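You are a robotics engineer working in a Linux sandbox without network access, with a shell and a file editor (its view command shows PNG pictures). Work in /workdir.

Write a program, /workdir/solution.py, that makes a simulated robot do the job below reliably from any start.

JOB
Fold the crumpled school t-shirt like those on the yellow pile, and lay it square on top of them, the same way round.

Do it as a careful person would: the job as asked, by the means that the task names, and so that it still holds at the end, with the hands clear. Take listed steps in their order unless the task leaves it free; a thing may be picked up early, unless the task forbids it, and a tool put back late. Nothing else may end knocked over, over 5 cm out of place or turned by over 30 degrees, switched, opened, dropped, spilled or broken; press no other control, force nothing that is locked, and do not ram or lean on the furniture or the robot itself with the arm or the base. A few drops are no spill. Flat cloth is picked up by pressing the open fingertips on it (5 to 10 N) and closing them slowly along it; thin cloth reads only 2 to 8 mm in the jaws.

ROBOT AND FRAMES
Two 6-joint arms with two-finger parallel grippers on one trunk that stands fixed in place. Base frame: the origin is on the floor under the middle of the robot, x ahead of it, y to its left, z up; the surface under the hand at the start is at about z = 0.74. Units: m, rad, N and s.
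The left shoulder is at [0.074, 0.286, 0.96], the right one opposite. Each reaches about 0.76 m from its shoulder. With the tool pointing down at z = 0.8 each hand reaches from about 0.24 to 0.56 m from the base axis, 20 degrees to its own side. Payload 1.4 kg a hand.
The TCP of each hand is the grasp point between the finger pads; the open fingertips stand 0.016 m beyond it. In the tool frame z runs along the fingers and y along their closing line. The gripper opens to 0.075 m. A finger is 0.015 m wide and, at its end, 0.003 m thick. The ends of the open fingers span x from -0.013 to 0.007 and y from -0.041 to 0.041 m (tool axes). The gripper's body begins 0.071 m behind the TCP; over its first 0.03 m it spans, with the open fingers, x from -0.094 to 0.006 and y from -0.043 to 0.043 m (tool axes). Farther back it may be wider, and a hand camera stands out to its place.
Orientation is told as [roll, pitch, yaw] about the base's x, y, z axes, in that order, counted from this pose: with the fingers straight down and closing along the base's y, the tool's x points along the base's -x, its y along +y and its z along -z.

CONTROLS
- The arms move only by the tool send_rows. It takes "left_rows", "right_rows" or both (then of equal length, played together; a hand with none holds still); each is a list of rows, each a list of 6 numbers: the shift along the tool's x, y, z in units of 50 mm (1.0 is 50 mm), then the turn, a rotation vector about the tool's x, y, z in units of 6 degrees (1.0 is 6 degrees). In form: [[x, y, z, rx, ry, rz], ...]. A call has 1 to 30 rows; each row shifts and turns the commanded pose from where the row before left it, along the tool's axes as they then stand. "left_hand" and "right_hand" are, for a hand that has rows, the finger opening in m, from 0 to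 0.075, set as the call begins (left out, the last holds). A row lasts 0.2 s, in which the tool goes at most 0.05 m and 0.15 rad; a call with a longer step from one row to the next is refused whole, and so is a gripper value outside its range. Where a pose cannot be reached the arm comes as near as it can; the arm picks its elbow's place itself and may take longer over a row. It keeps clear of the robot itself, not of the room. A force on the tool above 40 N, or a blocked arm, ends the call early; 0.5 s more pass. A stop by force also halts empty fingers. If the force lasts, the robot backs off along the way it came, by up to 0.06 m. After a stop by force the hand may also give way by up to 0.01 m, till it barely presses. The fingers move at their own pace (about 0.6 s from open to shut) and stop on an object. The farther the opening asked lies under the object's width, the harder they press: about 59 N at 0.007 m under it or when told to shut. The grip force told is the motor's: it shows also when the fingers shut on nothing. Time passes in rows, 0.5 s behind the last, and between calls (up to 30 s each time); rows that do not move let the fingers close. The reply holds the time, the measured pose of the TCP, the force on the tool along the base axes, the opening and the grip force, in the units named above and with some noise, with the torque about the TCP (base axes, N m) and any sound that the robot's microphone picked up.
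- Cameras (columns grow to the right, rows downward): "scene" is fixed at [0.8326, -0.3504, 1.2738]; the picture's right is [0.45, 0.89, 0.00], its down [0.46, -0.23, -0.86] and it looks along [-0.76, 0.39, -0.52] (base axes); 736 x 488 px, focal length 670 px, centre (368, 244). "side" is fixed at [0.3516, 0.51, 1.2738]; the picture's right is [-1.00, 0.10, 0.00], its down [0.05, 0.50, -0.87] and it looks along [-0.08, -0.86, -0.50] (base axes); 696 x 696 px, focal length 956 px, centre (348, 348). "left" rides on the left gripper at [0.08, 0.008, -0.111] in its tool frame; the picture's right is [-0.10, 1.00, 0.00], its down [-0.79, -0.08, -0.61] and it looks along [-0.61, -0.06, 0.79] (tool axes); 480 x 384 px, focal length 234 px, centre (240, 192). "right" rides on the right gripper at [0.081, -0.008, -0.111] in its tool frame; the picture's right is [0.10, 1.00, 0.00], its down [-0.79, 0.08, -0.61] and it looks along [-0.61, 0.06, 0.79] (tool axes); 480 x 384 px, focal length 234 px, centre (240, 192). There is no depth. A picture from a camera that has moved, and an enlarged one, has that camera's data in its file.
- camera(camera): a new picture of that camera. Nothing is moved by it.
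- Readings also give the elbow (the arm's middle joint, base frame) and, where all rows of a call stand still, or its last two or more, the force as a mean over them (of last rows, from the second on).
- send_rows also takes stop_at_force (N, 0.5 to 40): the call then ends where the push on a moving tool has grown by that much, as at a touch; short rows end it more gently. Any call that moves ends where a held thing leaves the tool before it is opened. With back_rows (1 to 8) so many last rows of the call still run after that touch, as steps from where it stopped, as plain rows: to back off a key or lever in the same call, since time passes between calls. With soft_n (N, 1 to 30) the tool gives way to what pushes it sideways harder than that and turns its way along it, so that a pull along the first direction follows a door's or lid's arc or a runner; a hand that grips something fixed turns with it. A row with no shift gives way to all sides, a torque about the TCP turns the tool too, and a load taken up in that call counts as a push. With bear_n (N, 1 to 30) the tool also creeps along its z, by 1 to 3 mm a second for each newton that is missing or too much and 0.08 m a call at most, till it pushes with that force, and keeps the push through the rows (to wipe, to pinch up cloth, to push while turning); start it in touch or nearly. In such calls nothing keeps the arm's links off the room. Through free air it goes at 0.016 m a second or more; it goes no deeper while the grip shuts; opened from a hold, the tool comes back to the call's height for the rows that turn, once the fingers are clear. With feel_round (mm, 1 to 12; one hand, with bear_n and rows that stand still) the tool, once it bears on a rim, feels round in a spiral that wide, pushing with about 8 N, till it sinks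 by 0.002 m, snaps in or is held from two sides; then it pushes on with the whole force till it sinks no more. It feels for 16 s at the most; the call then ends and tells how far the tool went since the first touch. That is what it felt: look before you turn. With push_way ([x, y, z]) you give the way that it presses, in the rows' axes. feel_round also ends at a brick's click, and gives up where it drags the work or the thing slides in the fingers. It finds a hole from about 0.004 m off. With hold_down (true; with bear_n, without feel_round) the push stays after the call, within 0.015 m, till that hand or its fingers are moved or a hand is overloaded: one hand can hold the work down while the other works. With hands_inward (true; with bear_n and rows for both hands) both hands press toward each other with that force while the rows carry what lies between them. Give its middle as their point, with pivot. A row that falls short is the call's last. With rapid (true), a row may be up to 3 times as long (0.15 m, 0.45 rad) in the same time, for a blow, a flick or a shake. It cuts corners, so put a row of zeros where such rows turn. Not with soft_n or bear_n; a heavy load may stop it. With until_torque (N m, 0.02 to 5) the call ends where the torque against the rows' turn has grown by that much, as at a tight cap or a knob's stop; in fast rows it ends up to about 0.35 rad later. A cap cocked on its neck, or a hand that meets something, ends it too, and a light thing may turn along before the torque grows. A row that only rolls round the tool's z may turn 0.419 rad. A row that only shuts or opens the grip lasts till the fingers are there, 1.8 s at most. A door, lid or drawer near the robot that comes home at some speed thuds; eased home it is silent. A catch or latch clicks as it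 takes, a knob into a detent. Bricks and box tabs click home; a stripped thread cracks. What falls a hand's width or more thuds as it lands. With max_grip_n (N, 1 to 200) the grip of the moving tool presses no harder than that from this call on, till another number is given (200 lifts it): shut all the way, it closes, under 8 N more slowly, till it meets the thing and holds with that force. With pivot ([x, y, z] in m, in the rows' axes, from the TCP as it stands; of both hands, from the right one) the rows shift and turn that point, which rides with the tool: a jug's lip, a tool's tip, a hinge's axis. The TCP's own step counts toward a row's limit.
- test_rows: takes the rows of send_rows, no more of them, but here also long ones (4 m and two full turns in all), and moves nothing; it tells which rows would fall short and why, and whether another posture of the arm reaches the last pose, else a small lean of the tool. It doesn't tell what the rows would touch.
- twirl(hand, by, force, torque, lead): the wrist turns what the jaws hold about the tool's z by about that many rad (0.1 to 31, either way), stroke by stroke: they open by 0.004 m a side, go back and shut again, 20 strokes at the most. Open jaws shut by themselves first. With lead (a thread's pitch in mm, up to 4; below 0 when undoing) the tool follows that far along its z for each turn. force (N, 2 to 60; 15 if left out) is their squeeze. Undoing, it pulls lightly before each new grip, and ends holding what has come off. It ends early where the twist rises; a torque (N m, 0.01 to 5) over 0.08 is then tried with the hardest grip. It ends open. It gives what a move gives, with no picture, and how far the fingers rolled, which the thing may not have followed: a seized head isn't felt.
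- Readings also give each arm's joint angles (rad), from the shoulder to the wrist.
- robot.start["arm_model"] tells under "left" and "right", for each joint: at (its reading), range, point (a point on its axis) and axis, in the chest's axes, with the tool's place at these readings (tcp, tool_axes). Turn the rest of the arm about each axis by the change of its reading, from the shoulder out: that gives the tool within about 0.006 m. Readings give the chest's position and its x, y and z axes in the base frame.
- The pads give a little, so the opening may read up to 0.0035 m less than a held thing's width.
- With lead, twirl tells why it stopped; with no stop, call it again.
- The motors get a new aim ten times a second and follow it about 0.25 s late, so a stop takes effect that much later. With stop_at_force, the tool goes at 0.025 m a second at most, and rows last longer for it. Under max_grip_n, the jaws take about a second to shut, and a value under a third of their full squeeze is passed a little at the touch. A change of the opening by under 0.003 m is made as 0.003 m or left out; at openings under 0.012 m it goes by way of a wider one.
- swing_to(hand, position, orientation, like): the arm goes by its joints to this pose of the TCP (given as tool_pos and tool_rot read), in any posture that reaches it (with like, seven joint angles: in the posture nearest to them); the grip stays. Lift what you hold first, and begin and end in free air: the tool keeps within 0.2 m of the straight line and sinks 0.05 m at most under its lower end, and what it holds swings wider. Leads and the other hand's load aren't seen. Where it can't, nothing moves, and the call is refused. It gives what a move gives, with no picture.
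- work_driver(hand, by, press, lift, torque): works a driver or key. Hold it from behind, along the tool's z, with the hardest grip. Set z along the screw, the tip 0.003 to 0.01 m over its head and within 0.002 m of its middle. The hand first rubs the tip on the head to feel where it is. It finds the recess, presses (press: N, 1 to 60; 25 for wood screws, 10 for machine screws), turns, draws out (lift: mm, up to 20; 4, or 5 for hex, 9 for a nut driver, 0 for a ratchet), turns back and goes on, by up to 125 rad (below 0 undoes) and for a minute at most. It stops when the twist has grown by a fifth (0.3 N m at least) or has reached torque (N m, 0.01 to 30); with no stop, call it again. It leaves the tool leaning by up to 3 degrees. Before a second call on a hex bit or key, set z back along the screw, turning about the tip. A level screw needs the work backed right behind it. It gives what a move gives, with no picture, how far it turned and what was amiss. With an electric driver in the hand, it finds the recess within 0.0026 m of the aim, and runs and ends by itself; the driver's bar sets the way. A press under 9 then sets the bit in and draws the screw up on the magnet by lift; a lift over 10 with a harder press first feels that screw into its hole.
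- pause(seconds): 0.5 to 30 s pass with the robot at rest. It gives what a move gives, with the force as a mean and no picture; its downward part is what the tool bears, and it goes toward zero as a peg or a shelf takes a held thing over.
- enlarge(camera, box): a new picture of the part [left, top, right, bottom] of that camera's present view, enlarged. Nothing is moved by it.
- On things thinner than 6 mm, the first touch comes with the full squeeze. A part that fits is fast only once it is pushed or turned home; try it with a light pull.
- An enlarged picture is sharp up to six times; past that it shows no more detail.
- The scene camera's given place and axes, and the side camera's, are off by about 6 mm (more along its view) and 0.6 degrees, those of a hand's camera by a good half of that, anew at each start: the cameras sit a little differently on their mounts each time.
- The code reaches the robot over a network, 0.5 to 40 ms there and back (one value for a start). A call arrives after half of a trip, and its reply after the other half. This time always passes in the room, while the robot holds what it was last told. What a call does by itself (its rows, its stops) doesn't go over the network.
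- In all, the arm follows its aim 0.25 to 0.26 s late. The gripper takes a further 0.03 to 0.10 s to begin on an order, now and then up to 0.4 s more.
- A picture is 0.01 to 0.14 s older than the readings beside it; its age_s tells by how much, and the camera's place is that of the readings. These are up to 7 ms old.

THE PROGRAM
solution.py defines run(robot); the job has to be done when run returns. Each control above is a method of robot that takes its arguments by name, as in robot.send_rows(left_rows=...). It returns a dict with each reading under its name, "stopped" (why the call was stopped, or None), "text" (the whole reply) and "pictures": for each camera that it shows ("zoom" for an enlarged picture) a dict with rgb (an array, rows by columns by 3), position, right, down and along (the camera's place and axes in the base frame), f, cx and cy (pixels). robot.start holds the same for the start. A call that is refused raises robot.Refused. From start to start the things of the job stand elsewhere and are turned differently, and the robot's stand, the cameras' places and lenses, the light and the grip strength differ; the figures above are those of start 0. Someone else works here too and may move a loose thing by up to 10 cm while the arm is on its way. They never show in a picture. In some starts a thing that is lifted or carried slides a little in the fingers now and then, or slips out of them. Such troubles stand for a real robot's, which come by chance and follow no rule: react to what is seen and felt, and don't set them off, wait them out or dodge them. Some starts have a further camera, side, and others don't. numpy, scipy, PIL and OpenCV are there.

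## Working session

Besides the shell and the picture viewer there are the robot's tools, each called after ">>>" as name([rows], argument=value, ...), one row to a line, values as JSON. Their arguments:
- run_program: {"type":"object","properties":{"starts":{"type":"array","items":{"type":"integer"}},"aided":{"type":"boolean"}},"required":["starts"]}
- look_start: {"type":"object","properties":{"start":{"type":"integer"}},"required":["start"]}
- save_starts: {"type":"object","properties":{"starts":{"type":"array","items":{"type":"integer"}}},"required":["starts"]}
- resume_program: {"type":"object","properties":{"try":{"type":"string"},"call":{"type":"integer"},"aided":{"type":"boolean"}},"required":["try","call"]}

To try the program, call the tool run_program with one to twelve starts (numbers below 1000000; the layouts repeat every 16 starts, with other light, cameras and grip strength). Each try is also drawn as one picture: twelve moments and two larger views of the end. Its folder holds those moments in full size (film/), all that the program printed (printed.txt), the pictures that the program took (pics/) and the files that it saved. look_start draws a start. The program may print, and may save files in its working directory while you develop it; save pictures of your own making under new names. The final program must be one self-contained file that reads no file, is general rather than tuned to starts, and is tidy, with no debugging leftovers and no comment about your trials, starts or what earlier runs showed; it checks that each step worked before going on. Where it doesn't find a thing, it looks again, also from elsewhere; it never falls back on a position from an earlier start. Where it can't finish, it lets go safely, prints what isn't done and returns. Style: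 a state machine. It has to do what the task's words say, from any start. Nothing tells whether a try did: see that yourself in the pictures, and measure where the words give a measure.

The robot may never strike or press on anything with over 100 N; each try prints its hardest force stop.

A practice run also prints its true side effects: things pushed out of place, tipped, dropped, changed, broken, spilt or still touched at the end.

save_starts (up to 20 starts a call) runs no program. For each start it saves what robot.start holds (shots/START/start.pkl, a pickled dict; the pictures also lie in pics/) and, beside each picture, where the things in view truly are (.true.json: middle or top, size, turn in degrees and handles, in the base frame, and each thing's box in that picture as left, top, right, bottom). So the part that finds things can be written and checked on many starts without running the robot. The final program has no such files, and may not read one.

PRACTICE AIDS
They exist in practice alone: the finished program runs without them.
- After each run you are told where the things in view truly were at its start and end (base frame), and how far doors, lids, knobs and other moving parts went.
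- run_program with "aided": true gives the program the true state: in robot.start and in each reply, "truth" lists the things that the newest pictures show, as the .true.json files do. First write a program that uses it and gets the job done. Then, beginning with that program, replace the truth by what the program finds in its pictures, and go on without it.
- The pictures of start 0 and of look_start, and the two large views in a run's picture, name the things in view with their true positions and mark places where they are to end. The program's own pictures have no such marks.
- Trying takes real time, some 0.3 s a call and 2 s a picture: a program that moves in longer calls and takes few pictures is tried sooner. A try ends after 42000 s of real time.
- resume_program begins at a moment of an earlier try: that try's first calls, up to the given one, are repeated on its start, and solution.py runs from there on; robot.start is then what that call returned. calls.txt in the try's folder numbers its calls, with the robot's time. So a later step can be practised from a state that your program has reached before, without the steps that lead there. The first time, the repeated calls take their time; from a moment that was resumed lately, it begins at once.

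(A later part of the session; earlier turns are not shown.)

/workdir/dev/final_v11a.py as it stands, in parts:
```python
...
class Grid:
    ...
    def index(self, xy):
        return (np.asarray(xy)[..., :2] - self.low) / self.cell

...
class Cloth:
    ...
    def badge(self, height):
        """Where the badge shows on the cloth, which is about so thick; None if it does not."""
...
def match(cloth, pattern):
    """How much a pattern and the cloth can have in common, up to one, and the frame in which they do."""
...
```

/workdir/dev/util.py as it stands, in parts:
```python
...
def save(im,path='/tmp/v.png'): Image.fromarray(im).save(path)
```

```bash
cd /workdir && cat dev/drag.py; python dev/drag.py 028 029 030 036 2>&1 | cut -c1-200; sed -n 215,311p dev/src/10_arm.py
```

```text
import sys; A=sys.argv[1:]; __name__='x'
exec(open('/workdir/dev/big.py').read())
import re,ast
def nums(s): return [float(x) for x in re.findall(r'-?\d+\.?\d*(?:e-?\d+)?',s)]
def pose(t):
    c=np.array(t['corners'])[:,:2]; ctr=np.array(t['centre'][:2]); n=np.array(t['neck'][:2])
    return ctr,bearing(n-ctr)
rows=[]
for d in sorted(sum((glob.glob(f'/workdir/runs/{r}_*') for r in A),[])):
    L=open(d+'/log.txt').read().split('\n'); pk=None
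    for i,l in enumerate(L):
        m=re.match(r'\[(\d+) .*?\] (\w+) (.*)',l)
        if not m: continue
        if m[2]=='packet' and 'truth' not in l: pk=nums(m[3]); pkn=int(m[1])
        if m[2]=='packet' and 'truth' in l: box=ast.literal_eval(l[l.index('{'):])
        if m[2]=='pile': pl=nums(m[3])
        if m[2]=='stack':
            st=nums(m[3]); hand=m[3].split()[0]
            nxt=[x for x in L[i:] if '] on pile' in x or 'stacked truth' in x][:2]
            if len(nxt)<2 or 0.77 not in box: continue
            n2=int(re.match(r'\[(\d+)',nxt[1])[1])
            t0=pickle.load(open(f'{d}/m{pkn:04d}_packet.pkl','rb'))['truth']; t1=pickle.load(open(f'{d}/m{n2:04d}_stacked.pkl','rb'))['truth']
            B=Frame(box[0.77][:2],heading(np.radians(box[0.77][2]+90)))
            P=Frame(pk[:2],pk[2:4]); PL=Frame(pl[:2],pl[2:4])
            c0,a0=pose(t0); c1,a1=pose(t1); ab=bearing(B.way)
            spot=np.array(st[3:5]); goal=np.array(st[5:7])
            on=nums(nxt[0].split('shift')[1])
            cs0=P.local(np.array(t0['corners'])); cs1=B.local(np.array(t1['corners']))
            f0=cs0[np.argsort(cs0[:,0])[:2]]; f1=cs1[np.argsort(cs1[:,0])[:2]]
            fa=lambda f:np.degrees(np.arctan2(-(f[np.argmax(f[:,1])]-f[np.argmin(f[:,1])])[0],np.ptp(f[:,1])))
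            print(d[14:].ljust(12),'pile err %3d %4.1f'%(B.local(PL.origin)[1]*1000,np.degrees(B.angle_to(PL))),'| pk lat %3d ang %5.1f'%(B.local(P.origin)[1]*1000,np.degrees(B.angle_to(P))),'ctr-in-pk %3d'%(P.local(c0)[1]*1000),'foldmid %3d'%(f0[:,1].mean()*1000),'| yaw %4d lean %4d %4d'%tuple(np.degrees(st[:3])),'| dAng %5.1f ctr %3d foldmid %3d foldang %5.1f->%5.1f'%(np.degrees(a1-ab-(a0-bearing(P.way))),B.local(c1)[1]*1000,f1[:,1].mean()*1000,fa(f0),fa(f1)),'| seen ang %5.1f'%-np.degrees(on[2]),'shift',(np.array(on[:2])*1000).astype(int))
028_start16  pile err   1 -1.0 | pk lat  -1 ang  -4.5 ctr-in-pk  -1 foldmid   2 | yaw    6 lean  -93    0 | dAng -10.8 ctr -12 foldmid   4 foldang   1.9-> -6.7 | seen ang  -7.0 shift [-2 17]
028_start17  pile err   3  2.5 | pk lat  12 ang   7.5 ctr-in-pk   8 foldmid  21 | yaw   42 lean  -81    5 | dAng   6.7 ctr  23 foldmid  24 foldang -18.4-> -6.5 | seen ang   1.0 shift [ 19 -10]
028_start22  pile err   0 -1.0 | pk lat  -7 ang  -2.5 ctr-in-pk   3 foldmid   5 | yaw    8 lean  -91    0 | dAng  -2.5 ctr   7 foldmid   8 foldang  -3.4-> -1.7 | seen ang   1.0 shift [-1 -4]
028_start23  pile err   0  2.5 | pk lat  10 ang   0.5 ctr-in-pk   1 foldmid  -2 | yaw    6 lean  -88    0 | dAng   2.9 ctr  -3 foldmid -12 foldang  -0.8->  2.4 | seen ang  -1.0 shift [-2  7]
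028_start24  pile err   0  2.5 | pk lat   7 ang   0.5 ctr-in-pk   1 foldmid   0 | yaw   12 lean  -88    0 | dAng  -3.6 ctr   2 foldmid   1 foldang  -3.2-> -2.0 | seen ang  -7.0 shift [-4 -2]
028_start25  pile err   5  0.5 | pk lat   9 ang  -4.0 ctr-in-pk   4 foldmid   0 | yaw    3 lean   86    0 | dAng -11.5 ctr  -4 foldmid   5 foldang  -0.1->-10.7 | seen ang -11.0 shift [ 9 13]
029_start28  pile err   0 -0.4 | pk lat 239 ang   0.8 ctr-in-pk   5 foldmid   7 | yaw    8 lean   46   10 | dAng -21.0 ctr  58 foldmid 146 foldang  -0.7->-19.8 | seen ang   3.0 shift [-9 47]
029_start32  pile err   2  0.7 | pk lat  19 ang   0.8 ctr-in-pk   1 foldmid   2 | yaw    5 lean  -88    0 | dAng  -6.1 ctr  -3 foldmid   0 foldang  -1.5-> -4.7 | seen ang  -5.0 shift [-2  9]
029_start34  pile err   1  0.6 | pk lat  -1 ang  -2.4 ctr-in-pk   1 foldmid  -3 | yaw    6 lean  -91    0 | dAng   6.5 ctr   5 foldmid  -8 foldang   1.1->  9.4 | seen ang   9.1 shift [12 -8]
029_start35  pile err   0  0.1 | pk lat   6 ang   6.2 ctr-in-pk   4 foldmid   6 | yaw   11 lean  -82    2 | dAng   5.8 ctr  16 foldmid   8 foldang  -3.0->  5.1 | seen ang   6.0 shift [  1 -13]
029_start39  pile err   1  0.3 | pk lat   3 ang   1.9 ctr-in-pk  -3 foldmid  -1 | yaw    6 lean  -87    0 | dAng  -0.8 ctr  -3 foldmid   1 foldang  -1.3-> -3.0 | seen ang  -4.0 shift [9 7]
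029_start40  pile err   1 -0.9 | pk lat   8 ang   2.3 ctr-in-pk  -1 foldmid   3 | yaw   10 lean  -84    0 | dAng -13.3 ctr -13 foldmid   8 foldang  -3.1->-14.7 | seen ang -12.0 shift [-2 13]
029_start42  pile err   0  0.1 | pk lat  -1 ang   0.3 ctr-in-pk   0 foldmid   2 | yaw   69 lean  -73   12 | dAng  17.4 ctr  23 foldmid   1 foldang   0.3-> 18.3 | seen ang  14.0 shift [  5 -18]
029_start47  pile err   0  0.5 | pk lat   2 ang   4.5 ctr-in-pk  -1 foldmid  -6 | yaw    4 lean  -84    0 | dAng  10.1 ctr   8 foldmid -12 foldang   1.7-> 13.1 | seen ang  13.1 shift [ 10 -11]
030_start49  pile err   1  0.2 | pk lat  -9 ang   3.8 ctr-in-pk   2 foldmid   3 | yaw   48 lean  -70   11 | dAng  -2.5 ctr   2 foldmid   8 foldang  -2.2-> -3.4 | seen ang  -1.0 shift [10  3]
030_start51  pile err   0 -0.4 | pk lat -13 ang   3.6 ctr-in-pk   2 foldmid   5 | yaw   25 lean  -85    2 | dAng   6.0 ctr  10 foldmid   4 foldang  -4.0->  2.3 | seen ang   5.0 shift [-1 -8]
030_start54  pile err   1  0.4 | pk lat  -2 ang  -0.2 ctr-in-pk   3 foldmid   4 | yaw    7 lean  -89    0 | dAng   5.2 ctr  11 foldmid   0 foldang  -4.9->  2.3 | seen ang   4.0 shift [-6 -5]
030_start55  pile err   0  0.7 | pk lat  -4 ang  -1.1 ctr-in-pk   0 foldmid   3 | yaw    6 lean  -90    0 | dAng  -2.7 ctr   0 foldmid   6 foldang  -1.4-> -2.5 | seen ang  -2.0 shift [13  1]
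030_start56  pile err   0  0.0 | pk lat  -1 ang   4.7 ctr-in-pk   4 foldmid   0 | yaw   10 lean  -84    0 | dAng -12.9 ctr  -5 foldmid   1 foldang  -0.6-> -6.2 | seen ang -10.0 shift [-7  8]
030_start57  pile err   1  0.5 | pk lat  -4 ang   4.0 ctr-in-pk   3 foldmid   1 | yaw    4 lean   95    0 | dAng  -9.0 ctr  -7 foldmid   6 foldang  -1.8->-10.6 | seen ang  -9.1 shift [-11  11]
030_start59  pile err   1  0.7 | pk lat   0 ang   0.5 ctr-in-pk   0 foldmid   0 | yaw    7 lean  -88    0 | dAng  -0.4 ctr   1 foldmid  -2 foldang   0.3->  4.0 | seen ang  -0.0 shift [17 -1]
036_start108 pile err   0 -0.4 | pk lat 202 ang  51.0 ctr-in-pk   7 foldmid  10 | yaw    6 lean   44    5 | dAng   6.7 ctr  26 foldmid  15 foldang  -1.8->  7.6 | seen ang   9.0 shift [ -5 -16]
036_start80  pile err   0  0.7 | pk lat   7 ang   5.4 ctr-in-pk   3 foldmid   6 | yaw  -83 lean    0    0 | dAng -18.9 ctr -19 foldmid   5 foldang  -5.2->-20.0 | seen ang -12.0 shift [-4 26]
036_start81  pile err   3  0.2 | pk lat  -1 ang   3.3 ctr-in-pk   4 foldmid   4 | yaw  -85 lean    3  -44 | dAng   3.8 ctr   8 foldmid  -1 foldang  -0.8->  8.9 | seen ang   5.0 shift [-1 -3]
036_start82  pile err   2  0.5 | pk lat  -5 ang  -0.4 ctr-in-pk   0 foldmid  -2 | yaw  -89 lean    0    0 | dAng  -4.2 ctr  -3 foldmid  -3 foldang   1.3->  0.6 | seen ang  -4.0 shift [-4  7]
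036_start83  pile err   0 -0.1 | pk lat  -8 ang  -1.7 ctr-in-pk   6 foldmid   7 | yaw  -90 lean    0  -30 | dAng  -7.6 ctr   3 foldmid  10 foldang   2.7->  1.4 | seen ang  -1.0 shift [-2 -1]
036_start85  pile err  -1  0.7 | pk lat -15 ang  11.6 ctr-in-pk   7 foldmid  10 | yaw  -77 lean    9  -43 | dAng   0.0 ctr -10 foldmid  -7 foldang  -3.1->  2.1 | seen ang  -2.0 shift [-19  10]
036_start86  pile err   0  0.6 | pk lat   0 ang   3.5 ctr-in-pk  -1 foldmid   3 | yaw  -85 lean    1  -14 | dAng -10.6 ctr  -9 foldmid   3 foldang  -4.9->-10.3 | seen ang  -8.0 shift [ 3 13]
036_start87  pile err   0  0.7 | pk lat  13 ang   4.8 ctr-in-pk   2 foldmid   1 | yaw  -84 lean    0    0 | dAng  -4.1 ctr  -1 foldmid   2 foldang   6.2->  2.2 | seen ang  -8.0 shift [-2  7]
036_start88  pile err   2 -0.2 | pk lat   0 ang   6.2 ctr-in-pk   0 foldmid   2 | yaw  -81 lean    0    0 | dAng  -0.5 ctr   3 foldmid   6 foldang   2.0->  2.6 | seen ang  -0.0 shift [ 3 -2]
036_start89  pile err   2  0.6 | pk lat  -1 ang   7.3 ctr-in-pk   0 foldmid   3 | yaw   98 lean    0    0 | dAng -10.8 ctr -11 foldmid   6 foldang   4.7-> -4.9 | seen ang -14.0 shift [2 3]
036_start90  pile err   2 -0.0 | pk lat  -6 ang  -1.0 ctr-in-pk   2 foldmid   3 | yaw  -75 lean   11  -43 | dAng   7.3 ctr  11 foldmid   2 foldang  -0.7-> 11.0 | seen ang   6.0 shift [ 0 -6]
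036_start92  pile err   1 -0.0 | pk lat 202 ang  54.5 ctr-in-pk   6 foldmid   2 | yaw   10 lean   44    8 | dAng   8.6 ctr  19 foldmid  -3 foldang   4.2-> 10.4 | seen ang  11.0 shift [-9 -7]
036_start92  pile err   2 -0.5 | pk lat 197 ang  39.9 ctr-in-pk   0 foldmid   8 | yaw   -3 lean   39   -2 | dAng  14.0 ctr  32 foldmid   7 foldang  -6.0-> 13.5 | seen ang  17.1 shift [-11 -26]


def error_basis(hand, p, R):
    """How each of the arm's errors shifts and turns the tool (or its camera); at mid reach its place reads true."""
    joints = joint_effects(hand, p, R)
    joints[..., :3] -= joint_effects(hand, MID_REACH * [1, SIDE[hand], 1], DOWN)[:, :3]
    tool = np.swapaxes(R, -1, -2)
    mount = np.concatenate([np.concatenate([tool, 0 * tool], -1),
                            np.concatenate([np.cross(tool, -(R @ HAND_CAMERA)[..., None, :]), tool], -1)], -2)
    return np.swapaxes(np.concatenate([joints, mount], -2), -1, -2)


class Arm:
    """One arm: its commanded pose, and the map between poses as read and true fingertip poses."""

    def __init__(self, hand, reading):
        self.hand = hand
        self.errors = np.zeros(len(ERROR_SPREAD))
        self.note(reading)
        self.aim = self.read
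        self.unsure = True
        self.holding = False
        self.white = None
        self.relief = np.full(ROOM.shape, TABLE)

    def note(self, reading):
        angles = reading[self.hand + '_tool_rot']
        self.read = np.array(reading[self.hand + '_tool_pos']), Rotation.from_euler('xyz', angles).as_matrix() @ DOWN
        self.width, self.push = reading[self.hand + '_width'], reading[self.hand + '_force'][2]

    def _offset(self, p, R):
        return error_basis(self.hand, p, R)[..., :7] @ self.errors[:7]

    def true(self, p, R):
        d = self._offset(p, R)
        R = turn(d[..., 3:]) @ R
        return p + d[..., :3] + R @ FINGERTIP, R

    def command(self, tip, R):
        p = tip - R @ FINGERTIP
        aim = p, R
        for _ in range(2):
            d = self._offset(*aim)
            aim = p - d[..., :3], turn(-d[..., 3:]) @ R
        return aim

    def solve(self, tip, R):
        """Joint angles for true fingertip poses and their slack: below zero a pose cannot be taken."""
        tip, R = np.broadcast_arrays(tip[..., None], R)
        q, inside = inverse(self.hand, *self.command(tip[..., 0], R))
        inside = np.minimum(inside, LIMITS[1, 3] - q[..., 3] - 0.06 / np.maximum(q[..., 2] - FORE_BEND, 0.25))
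        return q, np.minimum(inside - 0.05, 10 * own_gap(self.hand, q, self.relief))

    def is_near(self, p, R):
        return np.linalg.norm(self.read[0] - p) < 0.012 and Rotation.from_matrix(self.read[1].T @ R).magnitude() < 0.2

    @property
    def pose(self):
        return self.true(*self.aim)

    @property
    def tip(self):
        return self.true(*self.read)[0]

    @property
    def joints(self):
        return inverse(self.hand, *self.aim)[0]

    @property
    def balls(self):
        return balls(self.hand, self.joints)

    def axes_along(self, first, tips, yaws, tilts, firm, other):
        """Tool axes for a path: in reach, clear of the other arm, steady, near these yaws and tilts."""
        leans, shares = np.radians(np.r_[-20:91:10, -15:31:15, -15:31:15]), np.repeat([0, 0.5, 1], [12, 4, 4])
        outward = unit(tips[:, :2] - shoulder_axis(self.hand)[:2])
        turns = np.repeat(np.radians(np.arange(-120, 121, 15)), len(leans))
        leans = shares[:, None] * tilts[:, None] + leans[:, None] * outward[:, None]
        leans = np.tile(leans, (len(turns) // len(shares), 1))
        options = posed(yaws[:, None] + turns, leans)
        joints, slack = self.solve(tips[:, None], options)
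        costs = 100 * np.maximum(0.02 - slack, 0) + 0.6 * np.maximum(0.8 - joints[..., 2], 0)
        costs += 0.3 * ((leans - tilts[:, None]) ** 2).sum(-1) + firm * turns ** 2
        if other is not None:
            near = slack > -0.05
            other = np.broadcast_to(other, (len(tips),) + other.shape[-2:])
            gaps = gap_between(balls(self.hand, joints[near]), other[near.nonzero()[0]])
            costs[near] += 10 * np.maximum(0.025 - gaps, 0) + 300 * np.maximum(CLEARANCE - gaps, 0)
        totals, before, choices = np.zeros(1), self.solve(tips[0], first)[0][None], []
        for q, cost in zip(joints, costs):
            steps = totals[:, None] + distance.cdist(before[:, 3:], q[:, 3:], 'sqeuclidean')
            choices.append(steps.argmin(0))
            totals, before = steps.min(0) + cost, q
        picks = [totals.argmin()]
        for choice in choices[:0:-1]:
            picks.append(choice[picks[-1]])
        return options[np.arange(len(tips)), picks[::-1]]
```

```bash
cd /workdir && ls runs/036_start81/film | tr '\n' ' '; python -c "
from PIL import Image; print(Image.open('runs/036_start81/film.png').size)"; for s in 80 81 82 83 85 86 87 88 89 90 92 108; do grep -E "\] (packet|second) \[|packet truth" runs/036_start$s/log.txt | grep -B1 -A3 -E "packet \[.*\] \[0\.4[0-9]+ +0\.1" | grep -E "packet \[|second" | cut -d']' -f2- | cut -c1-130 | sed "s/^/$s/"; done; grep -E "\] pile " runs/036_start8[0-9]/log.txt | cut -c1-170 | awk 'NR%3==0'
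```

```text
00_0s.png 01_30s.png 02_54s.png 03_83s.png 04_105s.png 05_136s.png 06_165s.png 07_209s.png 08_245s.png 09_310s.png 10_369s.png 11_412s.png (1280, 1000)
80 second [0.446 0.194] [-0.3   -0.954] [0.076 0.104] [0.085 0.08 ]
80 packet [ 0.382 -0.009] [-0.334 -0.943] [0.42  0.178 0.996 0.013] [0.077 0.004] 0.7590652136776675
80 packet [0.414 0.089] [-0.306 -0.952] [0.229 0.193 0.989 0.008] [-0.025  0.005] 0.7624037038928232
81 second [ 0.617 -0.106] [-0.816  0.578] [0.081 0.103] [0.082 0.082]
81 packet [0.449 0.017] [-0.808  0.589] [0.425 0.173 0.994 0.011] [0.073 0.   ] 0.7520000000000026
81 packet [ 0.538 -0.047] [-0.822  0.57 ] [0.227 0.192 0.997 0.011] [-0.023  0.005] 0.7593663016910127
82 second [0.491 0.187] [-0.461 -0.888] [0.082 0.1  ] [0.079 0.083]
82 packet [0.39  0.003] [-0.444 -0.896] [0.424 0.179 1.    0.012] [ 0.077 -0.003] 0.7586117827354093
82 packet [0.452 0.093] [-0.353 -0.936] [0.223 0.196 0.993 0.013] [-0.021 -0.003] 0.7611277290583466
83 second [ 0.619 -0.135] [-0.793  0.609] [0.094 0.112] [0.07  0.074]
83 packet [0.461 0.001] [-0.772  0.636] [0.423 0.175 0.992 0.009] [0.079 0.018] 0.7574365883647814
83 second [0.342 0.161] [ 0.508 -0.862] [0.086 0.092] [-0.07  -0.086]
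83 packet [ 0.452 -0.011] [ 0.515 -0.857] [0.417 0.175 0.98  0.008] [ 0.076 -0.004] 0.7525399201125291
83 packet [0.402 0.079] [ 0.491 -0.871] [0.225 0.199 0.978 0.01 ] [-0.021 -0.009] 0.7673008504024057
85 second [ 0.505 -0.21 ] [-0.488  0.873] [0.088 0.097] [-0.074 -0.088]
85 packet [ 0.402 -0.035] [-0.49   0.872] [0.421 0.167 0.991 0.009] [0.079 0.   ] 0.7585729812125143
85 packet [ 0.464 -0.122] [-0.461  0.887] [0.214 0.185 0.998 0.011] [-0.022  0.003] 0.7685489325198507
86 second [0.442 0.19 ] [-0.317 -0.948] [0.077 0.091] [0.078 0.086]
86 packet [ 0.376 -0.008] [-0.331 -0.944] [0.422 0.172 1.001 0.009] [0.08  0.001] 0.7617796952015845
86 packet [0.423 0.089] [-0.283 -0.959] [0.219 0.191 0.997 0.01 ] [-0.02   0.002] 0.7694223914565623
87 second [0.478 0.2  ] [-0.341 -0.94 ] [0.067 0.131] [0.095 0.052]
87 packet [0.396 0.013] [-0.454 -0.891] [0.422 0.179 0.994 0.021] [0.079 0.02 ] 0.7519999999999989
87 second [ 0.438 -0.192] [-0.319  0.948] [0.081 0.101] [-0.081 -0.082]
87 packet [0.364 0.003] [-0.352  0.936] [0.423 0.173 0.98  0.013] [ 0.076 -0.001] 0.751999999999999
87 packet [ 0.402 -0.088] [-0.339  0.941] [0.219 0.192 0.989 0.01 ] [-0.028 -0.003] 0.7637455466327013
88 second [ 0.438 -0.167] [-0.312  0.95 ] [0.073 0.098] [-0.087 -0.084]
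88 packet [0.371 0.028] [-0.351  0.936] [0.419 0.172 0.992 0.011] [ 0.077 -0.013] 0.7519999999999967
88 packet [ 0.409 -0.067] [-0.35   0.937] [0.225 0.193 0.989 0.011] [-0.02  -0.009] 0.7625284729958418
88 second [ 0.446 -0.164] [-0.359  0.933] [0.081 0.089] [-0.071 -0.085]
88 packet [0.365 0.026] [-0.358  0.934] [0.419 0.167 0.961 0.013] [ 0.075 -0.005] 0.7520000000000008
88 packet [ 0.398 -0.079] [-0.405  0.914] [0.218 0.186 0.976 0.01 ] [-0.027 -0.001] 0.75594402951658
89 second [0.594 0.029] [-0.704  0.711] [0.103 0.09 ] [0.047 0.083]
89 packet [0.458 0.194] [-0.749  0.663] [0.422 0.153 0.999 0.01 ] [ 0.072 -0.004] 0.7519999999999997
89 packet [0.549 0.128] [-0.745  0.667] [0.223 0.17  0.997 0.008] [-0.028 -0.001] 0.7768189152036866
90 second [ 0.487 -0.187] [-0.488  0.873] [0.084 0.091] [-0.071 -0.086]
90 packet [ 0.383 -0.011] [-0.467  0.884] [0.424 0.171 0.993 0.011] [0.077 0.005] 0.7577436198327203
90 packet [ 0.432 -0.101] [-0.509  0.861] [0.215 0.182 0.993 0.009] [-0.027  0.005] 0.770107518123612
92 second [0.475 0.249] [-0.317 -0.948] [0.078 0.098] [0.085 0.086]
92 packet [0.408 0.051] [-0.318 -0.948] [0.424 0.176 1.    0.011] [ 0.078 -0.001] 0.7577662684049824
92 packet [0.44  0.154] [-0.335 -0.942] [0.212 0.2   0.991 0.012] [-0.025 -0.002] 0.7644480386741532
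92 second [ 0.497 -0.18 ] [-0.488  0.873] [0.083 0.092] [-0.072 -0.084]
92 packet [ 0.392 -0.006] [-0.498  0.867] [0.421 0.167 1.    0.01 ] [0.076 0.   ] 0.7567923797638538
92 packet [ 0.446 -0.1  ] [-0.508  0.861] [0.208 0.19  0.991 0.01 ] [-0.026 -0.001] 0.7617336584293211
108 second [ 0.561 -0.072] [-0.667  0.745] [0.093 0.092] [0.063 0.087]
108 packet [0.43 0.09] [-0.682  0.731] [0.424 0.167 0.983 0.009] [0.078 0.006] 0.7519999999999987
108 packet [0.506 0.014] [-0.689  0.725] [0.222 0.179 0.998 0.009] [-0.02   0.006] 0.771444950671937
runs/036_start80/log.txt:[146 269s 2293] on pile [ 0.326 -0.484  0.796] pile [ 0.352 -0.465] 0.0 shift [-0.004  0.026] 0.21 0.05 missed 0.089
runs/036_start80/log.txt:[182 319s 2762] on pile [ 0.33  -0.456  0.799] pile [ 0.352 -0.465] 0.0 shift [-0.004  0.003] 0.123 0.018 missed 0.116
runs/036_start81/log.txt:[197 378s 3426] on pile [ 0.325 -0.708  0.8  ] pile [ 0.35  -0.712] 0.0 shift [-0.001 -0.003] -0.087 0.013 missed 0.075
runs/036_start82/log.txt:[141 270s 2357] pile [ 0.299 -0.413] [1.    0.027] 0.7752793891556042 0.20855915026256633 0.17621989776164057 [-0.031  0.002] 0.9966186543225835
runs/036_start83/log.txt:[27 27s 59] pile [ 0.295 -0.714] [1.    0.015] 0.7773997742289566 0.2061348967249229 0.1793887047640772 [-0.032  0.001] 0.9955035181315265
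runs/036_start83/log.txt:[351 684s 4970] on pile [ 0.277 -0.725  0.798] pile [ 0.295 -0.715] 0.0 shift [-0.002 -0.001] 0.018 0.004 missed 0.117
runs/036_start85/log.txt:[175 313s 2858] pile [ 0.404 -0.669] [1.    0.023] 0.7724285334348516 0.21149669630271142 0.18184425223187126 [-0.033  0.002] 0.9960618637329877
runs/036_start85/log.txt:[246 415s 3240] on pile [ 0.38  -0.661  0.793] pile [ 0.403 -0.667] 0.0 shift [-0.004  0.002] 0.07 0.013 missed 0.133
runs/036_start86/log.txt:[205 381s 3440] on pile [ 0.378 -0.522  0.804] pile [ 0.401 -0.515] 0.0 shift [0.003 0.013] 0.14 0.028 missed 0.074
runs/036_start87/log.txt:[187 393s 3534] pile [ 0.399 -0.415] [1.    0.029] 0.7743790648749881 0.2091997894549789 0.17777472895772845 [-0.032  0.002] 0.9976758576135365
runs/036_start87/log.txt:[237 465s 3891] on pile [ 0.375 -0.424  0.798] pile [ 0.399 -0.415] 0.0 shift [-0.    -0.001] -0.035 0.005 missed 0.137
runs/036_start88/log.txt:[227 438s 3811] pile [ 0.401 -0.314] [0.999 0.032] 0.7767079981801126 0.20834507361278487 0.17707748474626137 [-0.032  0.001] 0.9961721533516827
runs/036_start89/log.txt:[141 266s 2639] pile [ 0.298 -0.113] [1.    0.028] 0.7746137734686853 0.21522014875459342 0.17508135210595932 [-0.029  0.001] 0.9964694535153991
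runs/036_start89/log.txt:[200 354s 3423] on pile [ 0.272 -0.119  0.804] pile [ 0.298 -0.113] 0.0 shift [ 0.001 -0.001] 0.158 0.019 missed 0.143
```

View /workdir/runs/036_start80/film.png

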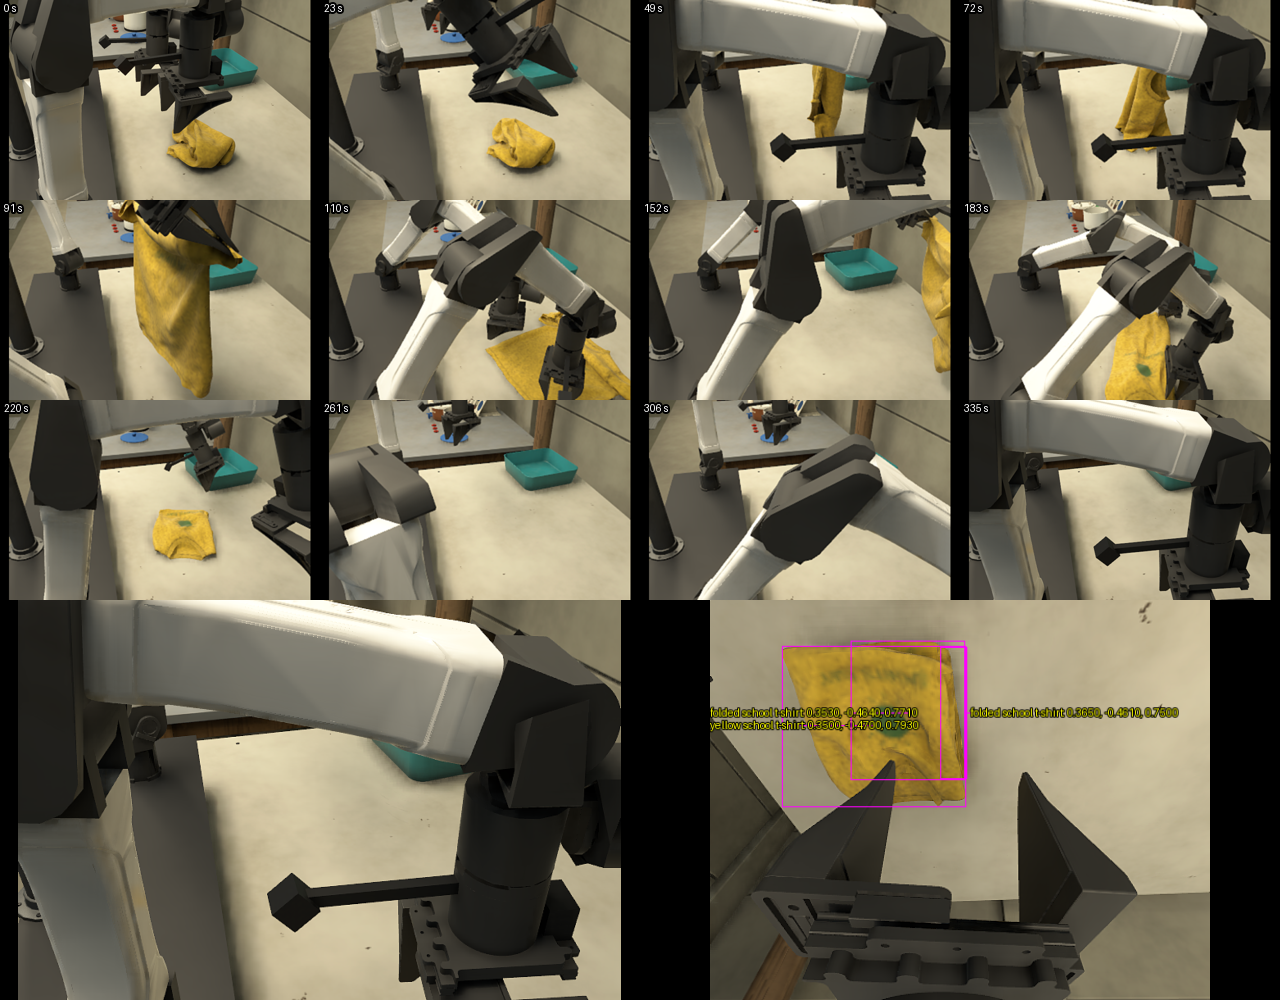

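```bash
cd /workdir && cat > dev/filmends.py <<'EOF'
import sys
from PIL import Image, ImageDraw
run=sys.argv[1]; starts=sys.argv[2:]; W,H=480,300
out=Image.new('RGB',(W*4,H*((len(starts)+3)//4)))
for i,s in enumerate(starts):
    im=Image.open(f'/workdir/runs/{run}_start{s}/film.png').convert('RGB').crop((640,600,1280,1000)).resize((W,H),Image.LANCZOS)
    ImageDraw.Draw(im).text((4,4),s,fill=(255,0,0)); out.paste(im,(W*(i%4),H*(i//4)))
out.save('/tmp/v.png')
EOF
python dev/filmends.py 036 80 81 82 83 85 86 87 88 89 90 92 108
```

```text
(no output)
```

View /tmp/v.png

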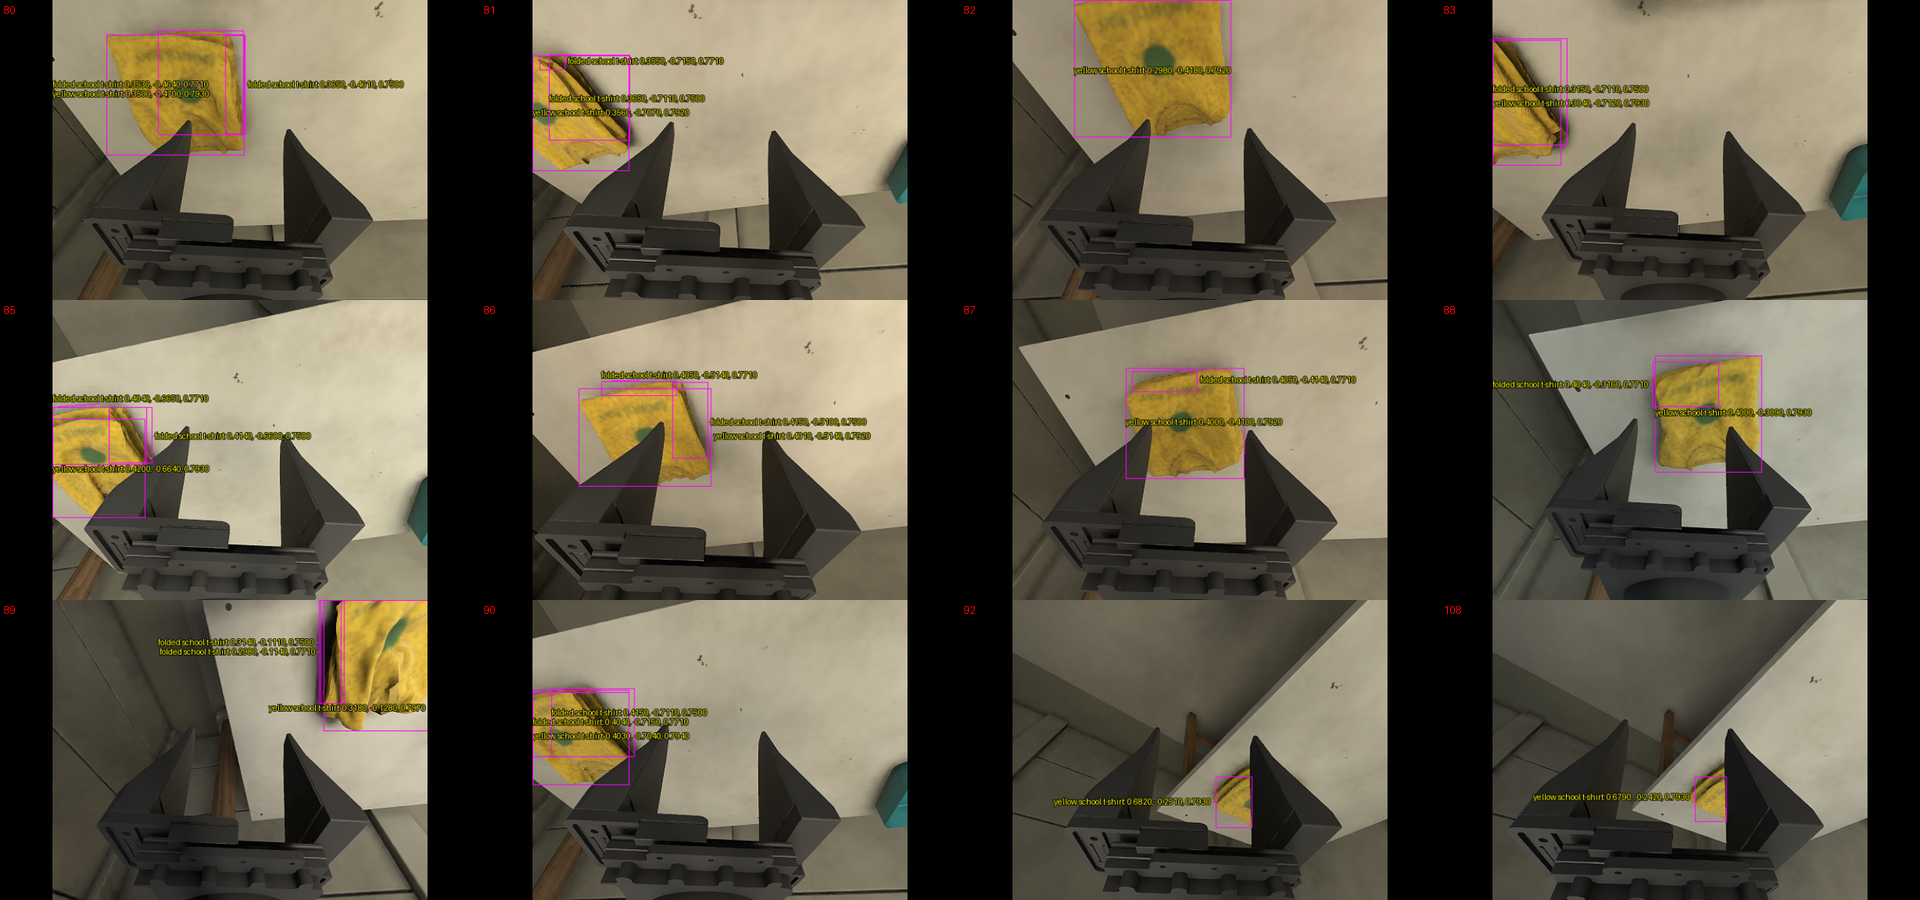

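```bash
cd /workdir && python - <<'EOF'
import glob,re,numpy as np
np.set_printoptions(precision=1,suppress=True,linewidth=200)
def nums(s): return [float(x) for x in re.findall(r'-?\d+\.?\d*(?:e-?\d+)?',s)]
for runs in (('028','029','030'),('036',)):
    R=[]
    for d in sorted(sum((glob.glob(f'runs/{r}_*') for r in runs),[])):
        L=[l for l in open(d+'/log.txt') if re.match(r'\[\d+ .*?\] (second|packet) \[',l)]
        for i,l in enumerate(L):
            if '] second' in l and i+1<len(L) and 'packet' in L[i+1]:
                a=nums(l.split('second')[1]); b=nums(L[i+1].split('packet')[1]); c=nums(L[i+2].split('packet')[1]) if i+2<len(L) and 'packet' in L[i+2] else [np.nan]*11
                sd=np.sign(a[7])
                R.append([a[4],a[5],abs(a[6]),abs(a[7]),b[5],b[6],b[7],b[9]*sd,c[4],c[5],c[6],c[9]*sd,c[10]])
    R=np.array(R)*1000
    print(runs,len(R),'first hem, sh | ends | strip W full over badge(to 2nd side) | packet L W full badge z'); print(np.nanmedian(R,0)); print(np.nanstd(R,0)); print(np.nanpercentile(R,[10,90],axis=0))
EOF
```

```text
('028', '029', '030') 27 first hem, sh | ends | strip W full over badge(to 2nd side) | packet L W full badge z
[ 89.  87.  81.  83. 175. 997.  10.  -1. 221. 187. 992.  -2. 767.]
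[ 9.7 10.9 11.9  8.9 13.5 31.8  3.8 13.8 52.1 11.5 14.9  6.5  5.7]
[[  76.    74.    69.6   76.6  164.2  983.8    9.    -9.4  215.4  176.8  978.4   -7.   761.6]
 [ 101.   100.2   97.4   94.2  185.2 1001.    14.     6.4  229.2  200.6 1001.4    6.6  770.8]]
('036',) 16 first hem, sh | ends | strip W full over badge(to 2nd side) | packet L W full badge z
[ 81.5  97.5  76.   84.  172.5 993.5  11.    1.  220.5 191.5 992.    1.5 764.1]
[ 8.4 10.3 10.8  8.3  6.3 10.2  2.9  7.2  5.8  7.8  6.7  4.3  5.3]
[[  74.5   90.5   66.5   77.   167.   980.     9.    -3.5  212.6  179.9  981.3   -3.   759.9]
 [  93.5  108.    86.    86.5  178.5 1000.    13.    15.5  226.4  198.1  997.7    8.1  771. ]]
```

```bash
cd /workdir && cat > dev/hems.py <<'EOF'
import glob,re,sys,ast,numpy as np
def nums(s): return [float(x) for x in re.findall(r'-?\d+\.?\d*(?:e-?\d+)?',s)]
for d in sorted(sum((glob.glob(f'/workdir/runs/{r}_*') for r in sys.argv[1:]),[])):
    out=[]; pk=None
    for l in open(d+'/log.txt'):
        if re.match(r'\[\d+ .*?\] packet \[',l): pk=nums(l.split('packet')[1])
        elif '] shove' in l and pk: out.append('>%+d,%+d,%+d'%(*(np.array(nums(l.split('hold')[1])[-2:])*100),np.degrees(nums(l.split('hold')[1])[-3])))
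        elif 'packet truth' in l and pk[4]<0.3:
            t=nums(l.split('truth')[1]); ax=np.array([pk[2:4],[-pk[3],pk[2]]]); c=(np.reshape(t[:12],(4,3))[:,:2]-pk[:2])@ax.T*100
            out.append('[%+d,%+d %+d,%+d z%d]'%(*c[0],*c[1],1000*(t[16]-0.74)))
        elif 'stacked truth' in l and pk:
            t=nums(l.split('truth')[1]); b=ast.literal_eval(l[l.index('{'):]).get(0.77); pk=None
            if not b: continue
            a=np.radians(b[2]+90); ax=np.array([[np.cos(a),np.sin(a)],[-np.sin(a),np.cos(a)]]); c=(np.reshape(t[:12],(4,3))[:,:2]-b[:2])@ax.T*100
            out.append('PILE[%+d,%+d %+d,%+d z%d]'%(*c[0],*c[1],1000*(t[16]-0.782)))
    if out: print(d[14:].replace('_start','/'),' '.join(out))
EOF
python dev/hems.py 030 036
```

```text
030/49 [-2,+4 -2,-1 z39] >-55,+13,-123 [-2,+5 -2,+0 z41] >-1,-5,+1 [-2,+5 -2,+0 z42] PILE[+9,+5 +9,-2 z35]
030/50 [-3,+4 -2,-2 z40] >+41,+33,+124 [-3,+4 -2,-2 z40]
030/51 [-3,+2 -1,-6 z41] >-35,+45,-150 [-2,+3 -1,-5 z40] PILE[+8,+4 +7,-4 z33]
030/54 [-3,+5 -3,-4 z46] >+51,+37,+110 [-3,+5 -4,-4 z42] >+0,-6,-3 [-4,+5 -4,-4 z42] PILE[+7,+7 +9,-3 z38]
030/55 [+1,+3 -3,-2 z36] >-38,-11,-115 [+1,+4 -3,-2 z35] PILE[+8,+4 +9,-4 z30]
030/56 [-1,+4 -1,-1 z40] >+15,-32,-23 [-1,+5 -1,+0 z43] >+0,-3,+11 [-1,+5 -1,+0 z43] PILE[+7,+4 +8,-4 z37]
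030/57 [-4,+3 -1,-4 z40] >-15,+16,-140 [-3,+3 +0,-4 z39] >+0,-6,+10 [-3,+3 +0,-4 z36] PILE[+10,+2 +6,-6 z37]
030/59 [+0,+5 -3,-4 z40] >-39,-8,-118 [+0,+6 -3,-4 z37] PILE[+8,+6 +9,-5 z32]
030/60 [-3,+7 -2,-4 z43] >+5,+28,-169 [-3,+7 -2,-4 z42] >-7,-5,-36 [-3,+7 -2,-4 z42] >-1,+1,-22 [-3,+7 -2,-4 z42] >-1,+1,-22 [-3,+7 -2,-4 z42] >-1,+1,-22 [-3,+7 -2,-4 z42] >-1,+1,-22 [-3,+7 -2,-4 z42] >-1,+1,-22 [-3,+7 -2,-4 z42]
036/108 [-1,+1 -1,-2 z45] >-10,-13,-47 [-1,+1 -1,-2 z42] >-1,+2,-15 [-1,+1 -1,-1 z42] >+0,+2,-13 [-1,+1 -1,-1 z42] PILE[+9,+5 +10,+1 z36]
036/80 [-1,+4 +0,-2 z43] >+46,+36,+114 [-2,+5 -1,-1 z43] PILE[+9,+1 +5,-6 z37]
036/81 [-3,+6 -2,-2 z42] >-44,+50,-148 [-3,+7 -3,-2 z43] >-2,-4,-5 [-3,+7 -3,-1 z40] PILE[+7,+9 +10,-3 z35]
036/82 [-2,+2 -2,-3 z35] >+43,+28,+116 [-2,+3 -3,-3 z35] PILE[+8,+3 +8,-4 z30]
036/83 [+1,+4 +0,+0 z42] >+77,-25,+65 [+1,+4 +0,+0 z39] >+0,-7,-9 [+1,+4 +0,+0 z39] PILE[+7,+4 +8,+0 z35]
036/85 [-1,+4 -3,-3 z44] >-57,+7,-120 [-2,+5 -3,-3 z42] >+0,-1,-16 [-2,+5 -3,-3 z41] >+0,+1,-13 [-2,+5 -2,-3 z42] >-2,+3,-20 [-2,+5 -3,-3 z42] >-2,+2,-16 [-2,+5 -3,-3 z42] PILE[+12,+4 +11,-8 z54]
036/86 [-2,+2 -1,-2 z38] >+51,+39,+112 [-2,+2 -2,-2 z37] >+0,-12,+1 [-3,+2 -2,-2 z36] PILE[+8,+0 +6,-5 z32]
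036/87 [+0,+2 -2,-6 z41] >-39,-13,-112 [+0,+3 -2,-5 z42] PILE[+8,+5 +8,-6 z33]
036/88 [+1,+3 +0,-2 z47] >-31,-15,-113 [+0,+3 +1,-2 z44] [+0,+1 -1,-3 z39] >-31,-14,-116 [-1,+2 -2,-2 z44] >-1,+0,+12 [+0,+2 -1,-2 z41] PILE[+7,+3 +9,-2 z36]
036/89 [-2,+0 +0,-1 z53] >-17,+17,-140 [-1,+0 +0,+0 z51] >+0,-6,+8 [-1,+0 +0,+0 z53] PILE[+9,-1 +10,-5 z55]
036/90 [-2,+1 -2,-2 z40] >-64,+12,-124 [-2,+1 -2,-2 z36] >-1,-12,+1 [-2,+1 -2,-2 z36] PILE[+8,+3 +10,-1 z40]
036/92 [-1,+4 -1,+0 z39] >+4,+26,-163 [-1,+4 +0,+0 z39] >-5,-4,-25 [-1,+4 +0,+0 z39] >+0,+1,-18 [-1,+4 +0,+0 z38] >+0,+0,-14 [-1,+4 +0,+0 z38] PILE[+10,+9 +12,+2 z30] [+0,+2 -1,-2 z38] >+0,-25,-33 [+0,+2 -1,-1 z38] PILE[+9,+10 +11,+2 z32]
```

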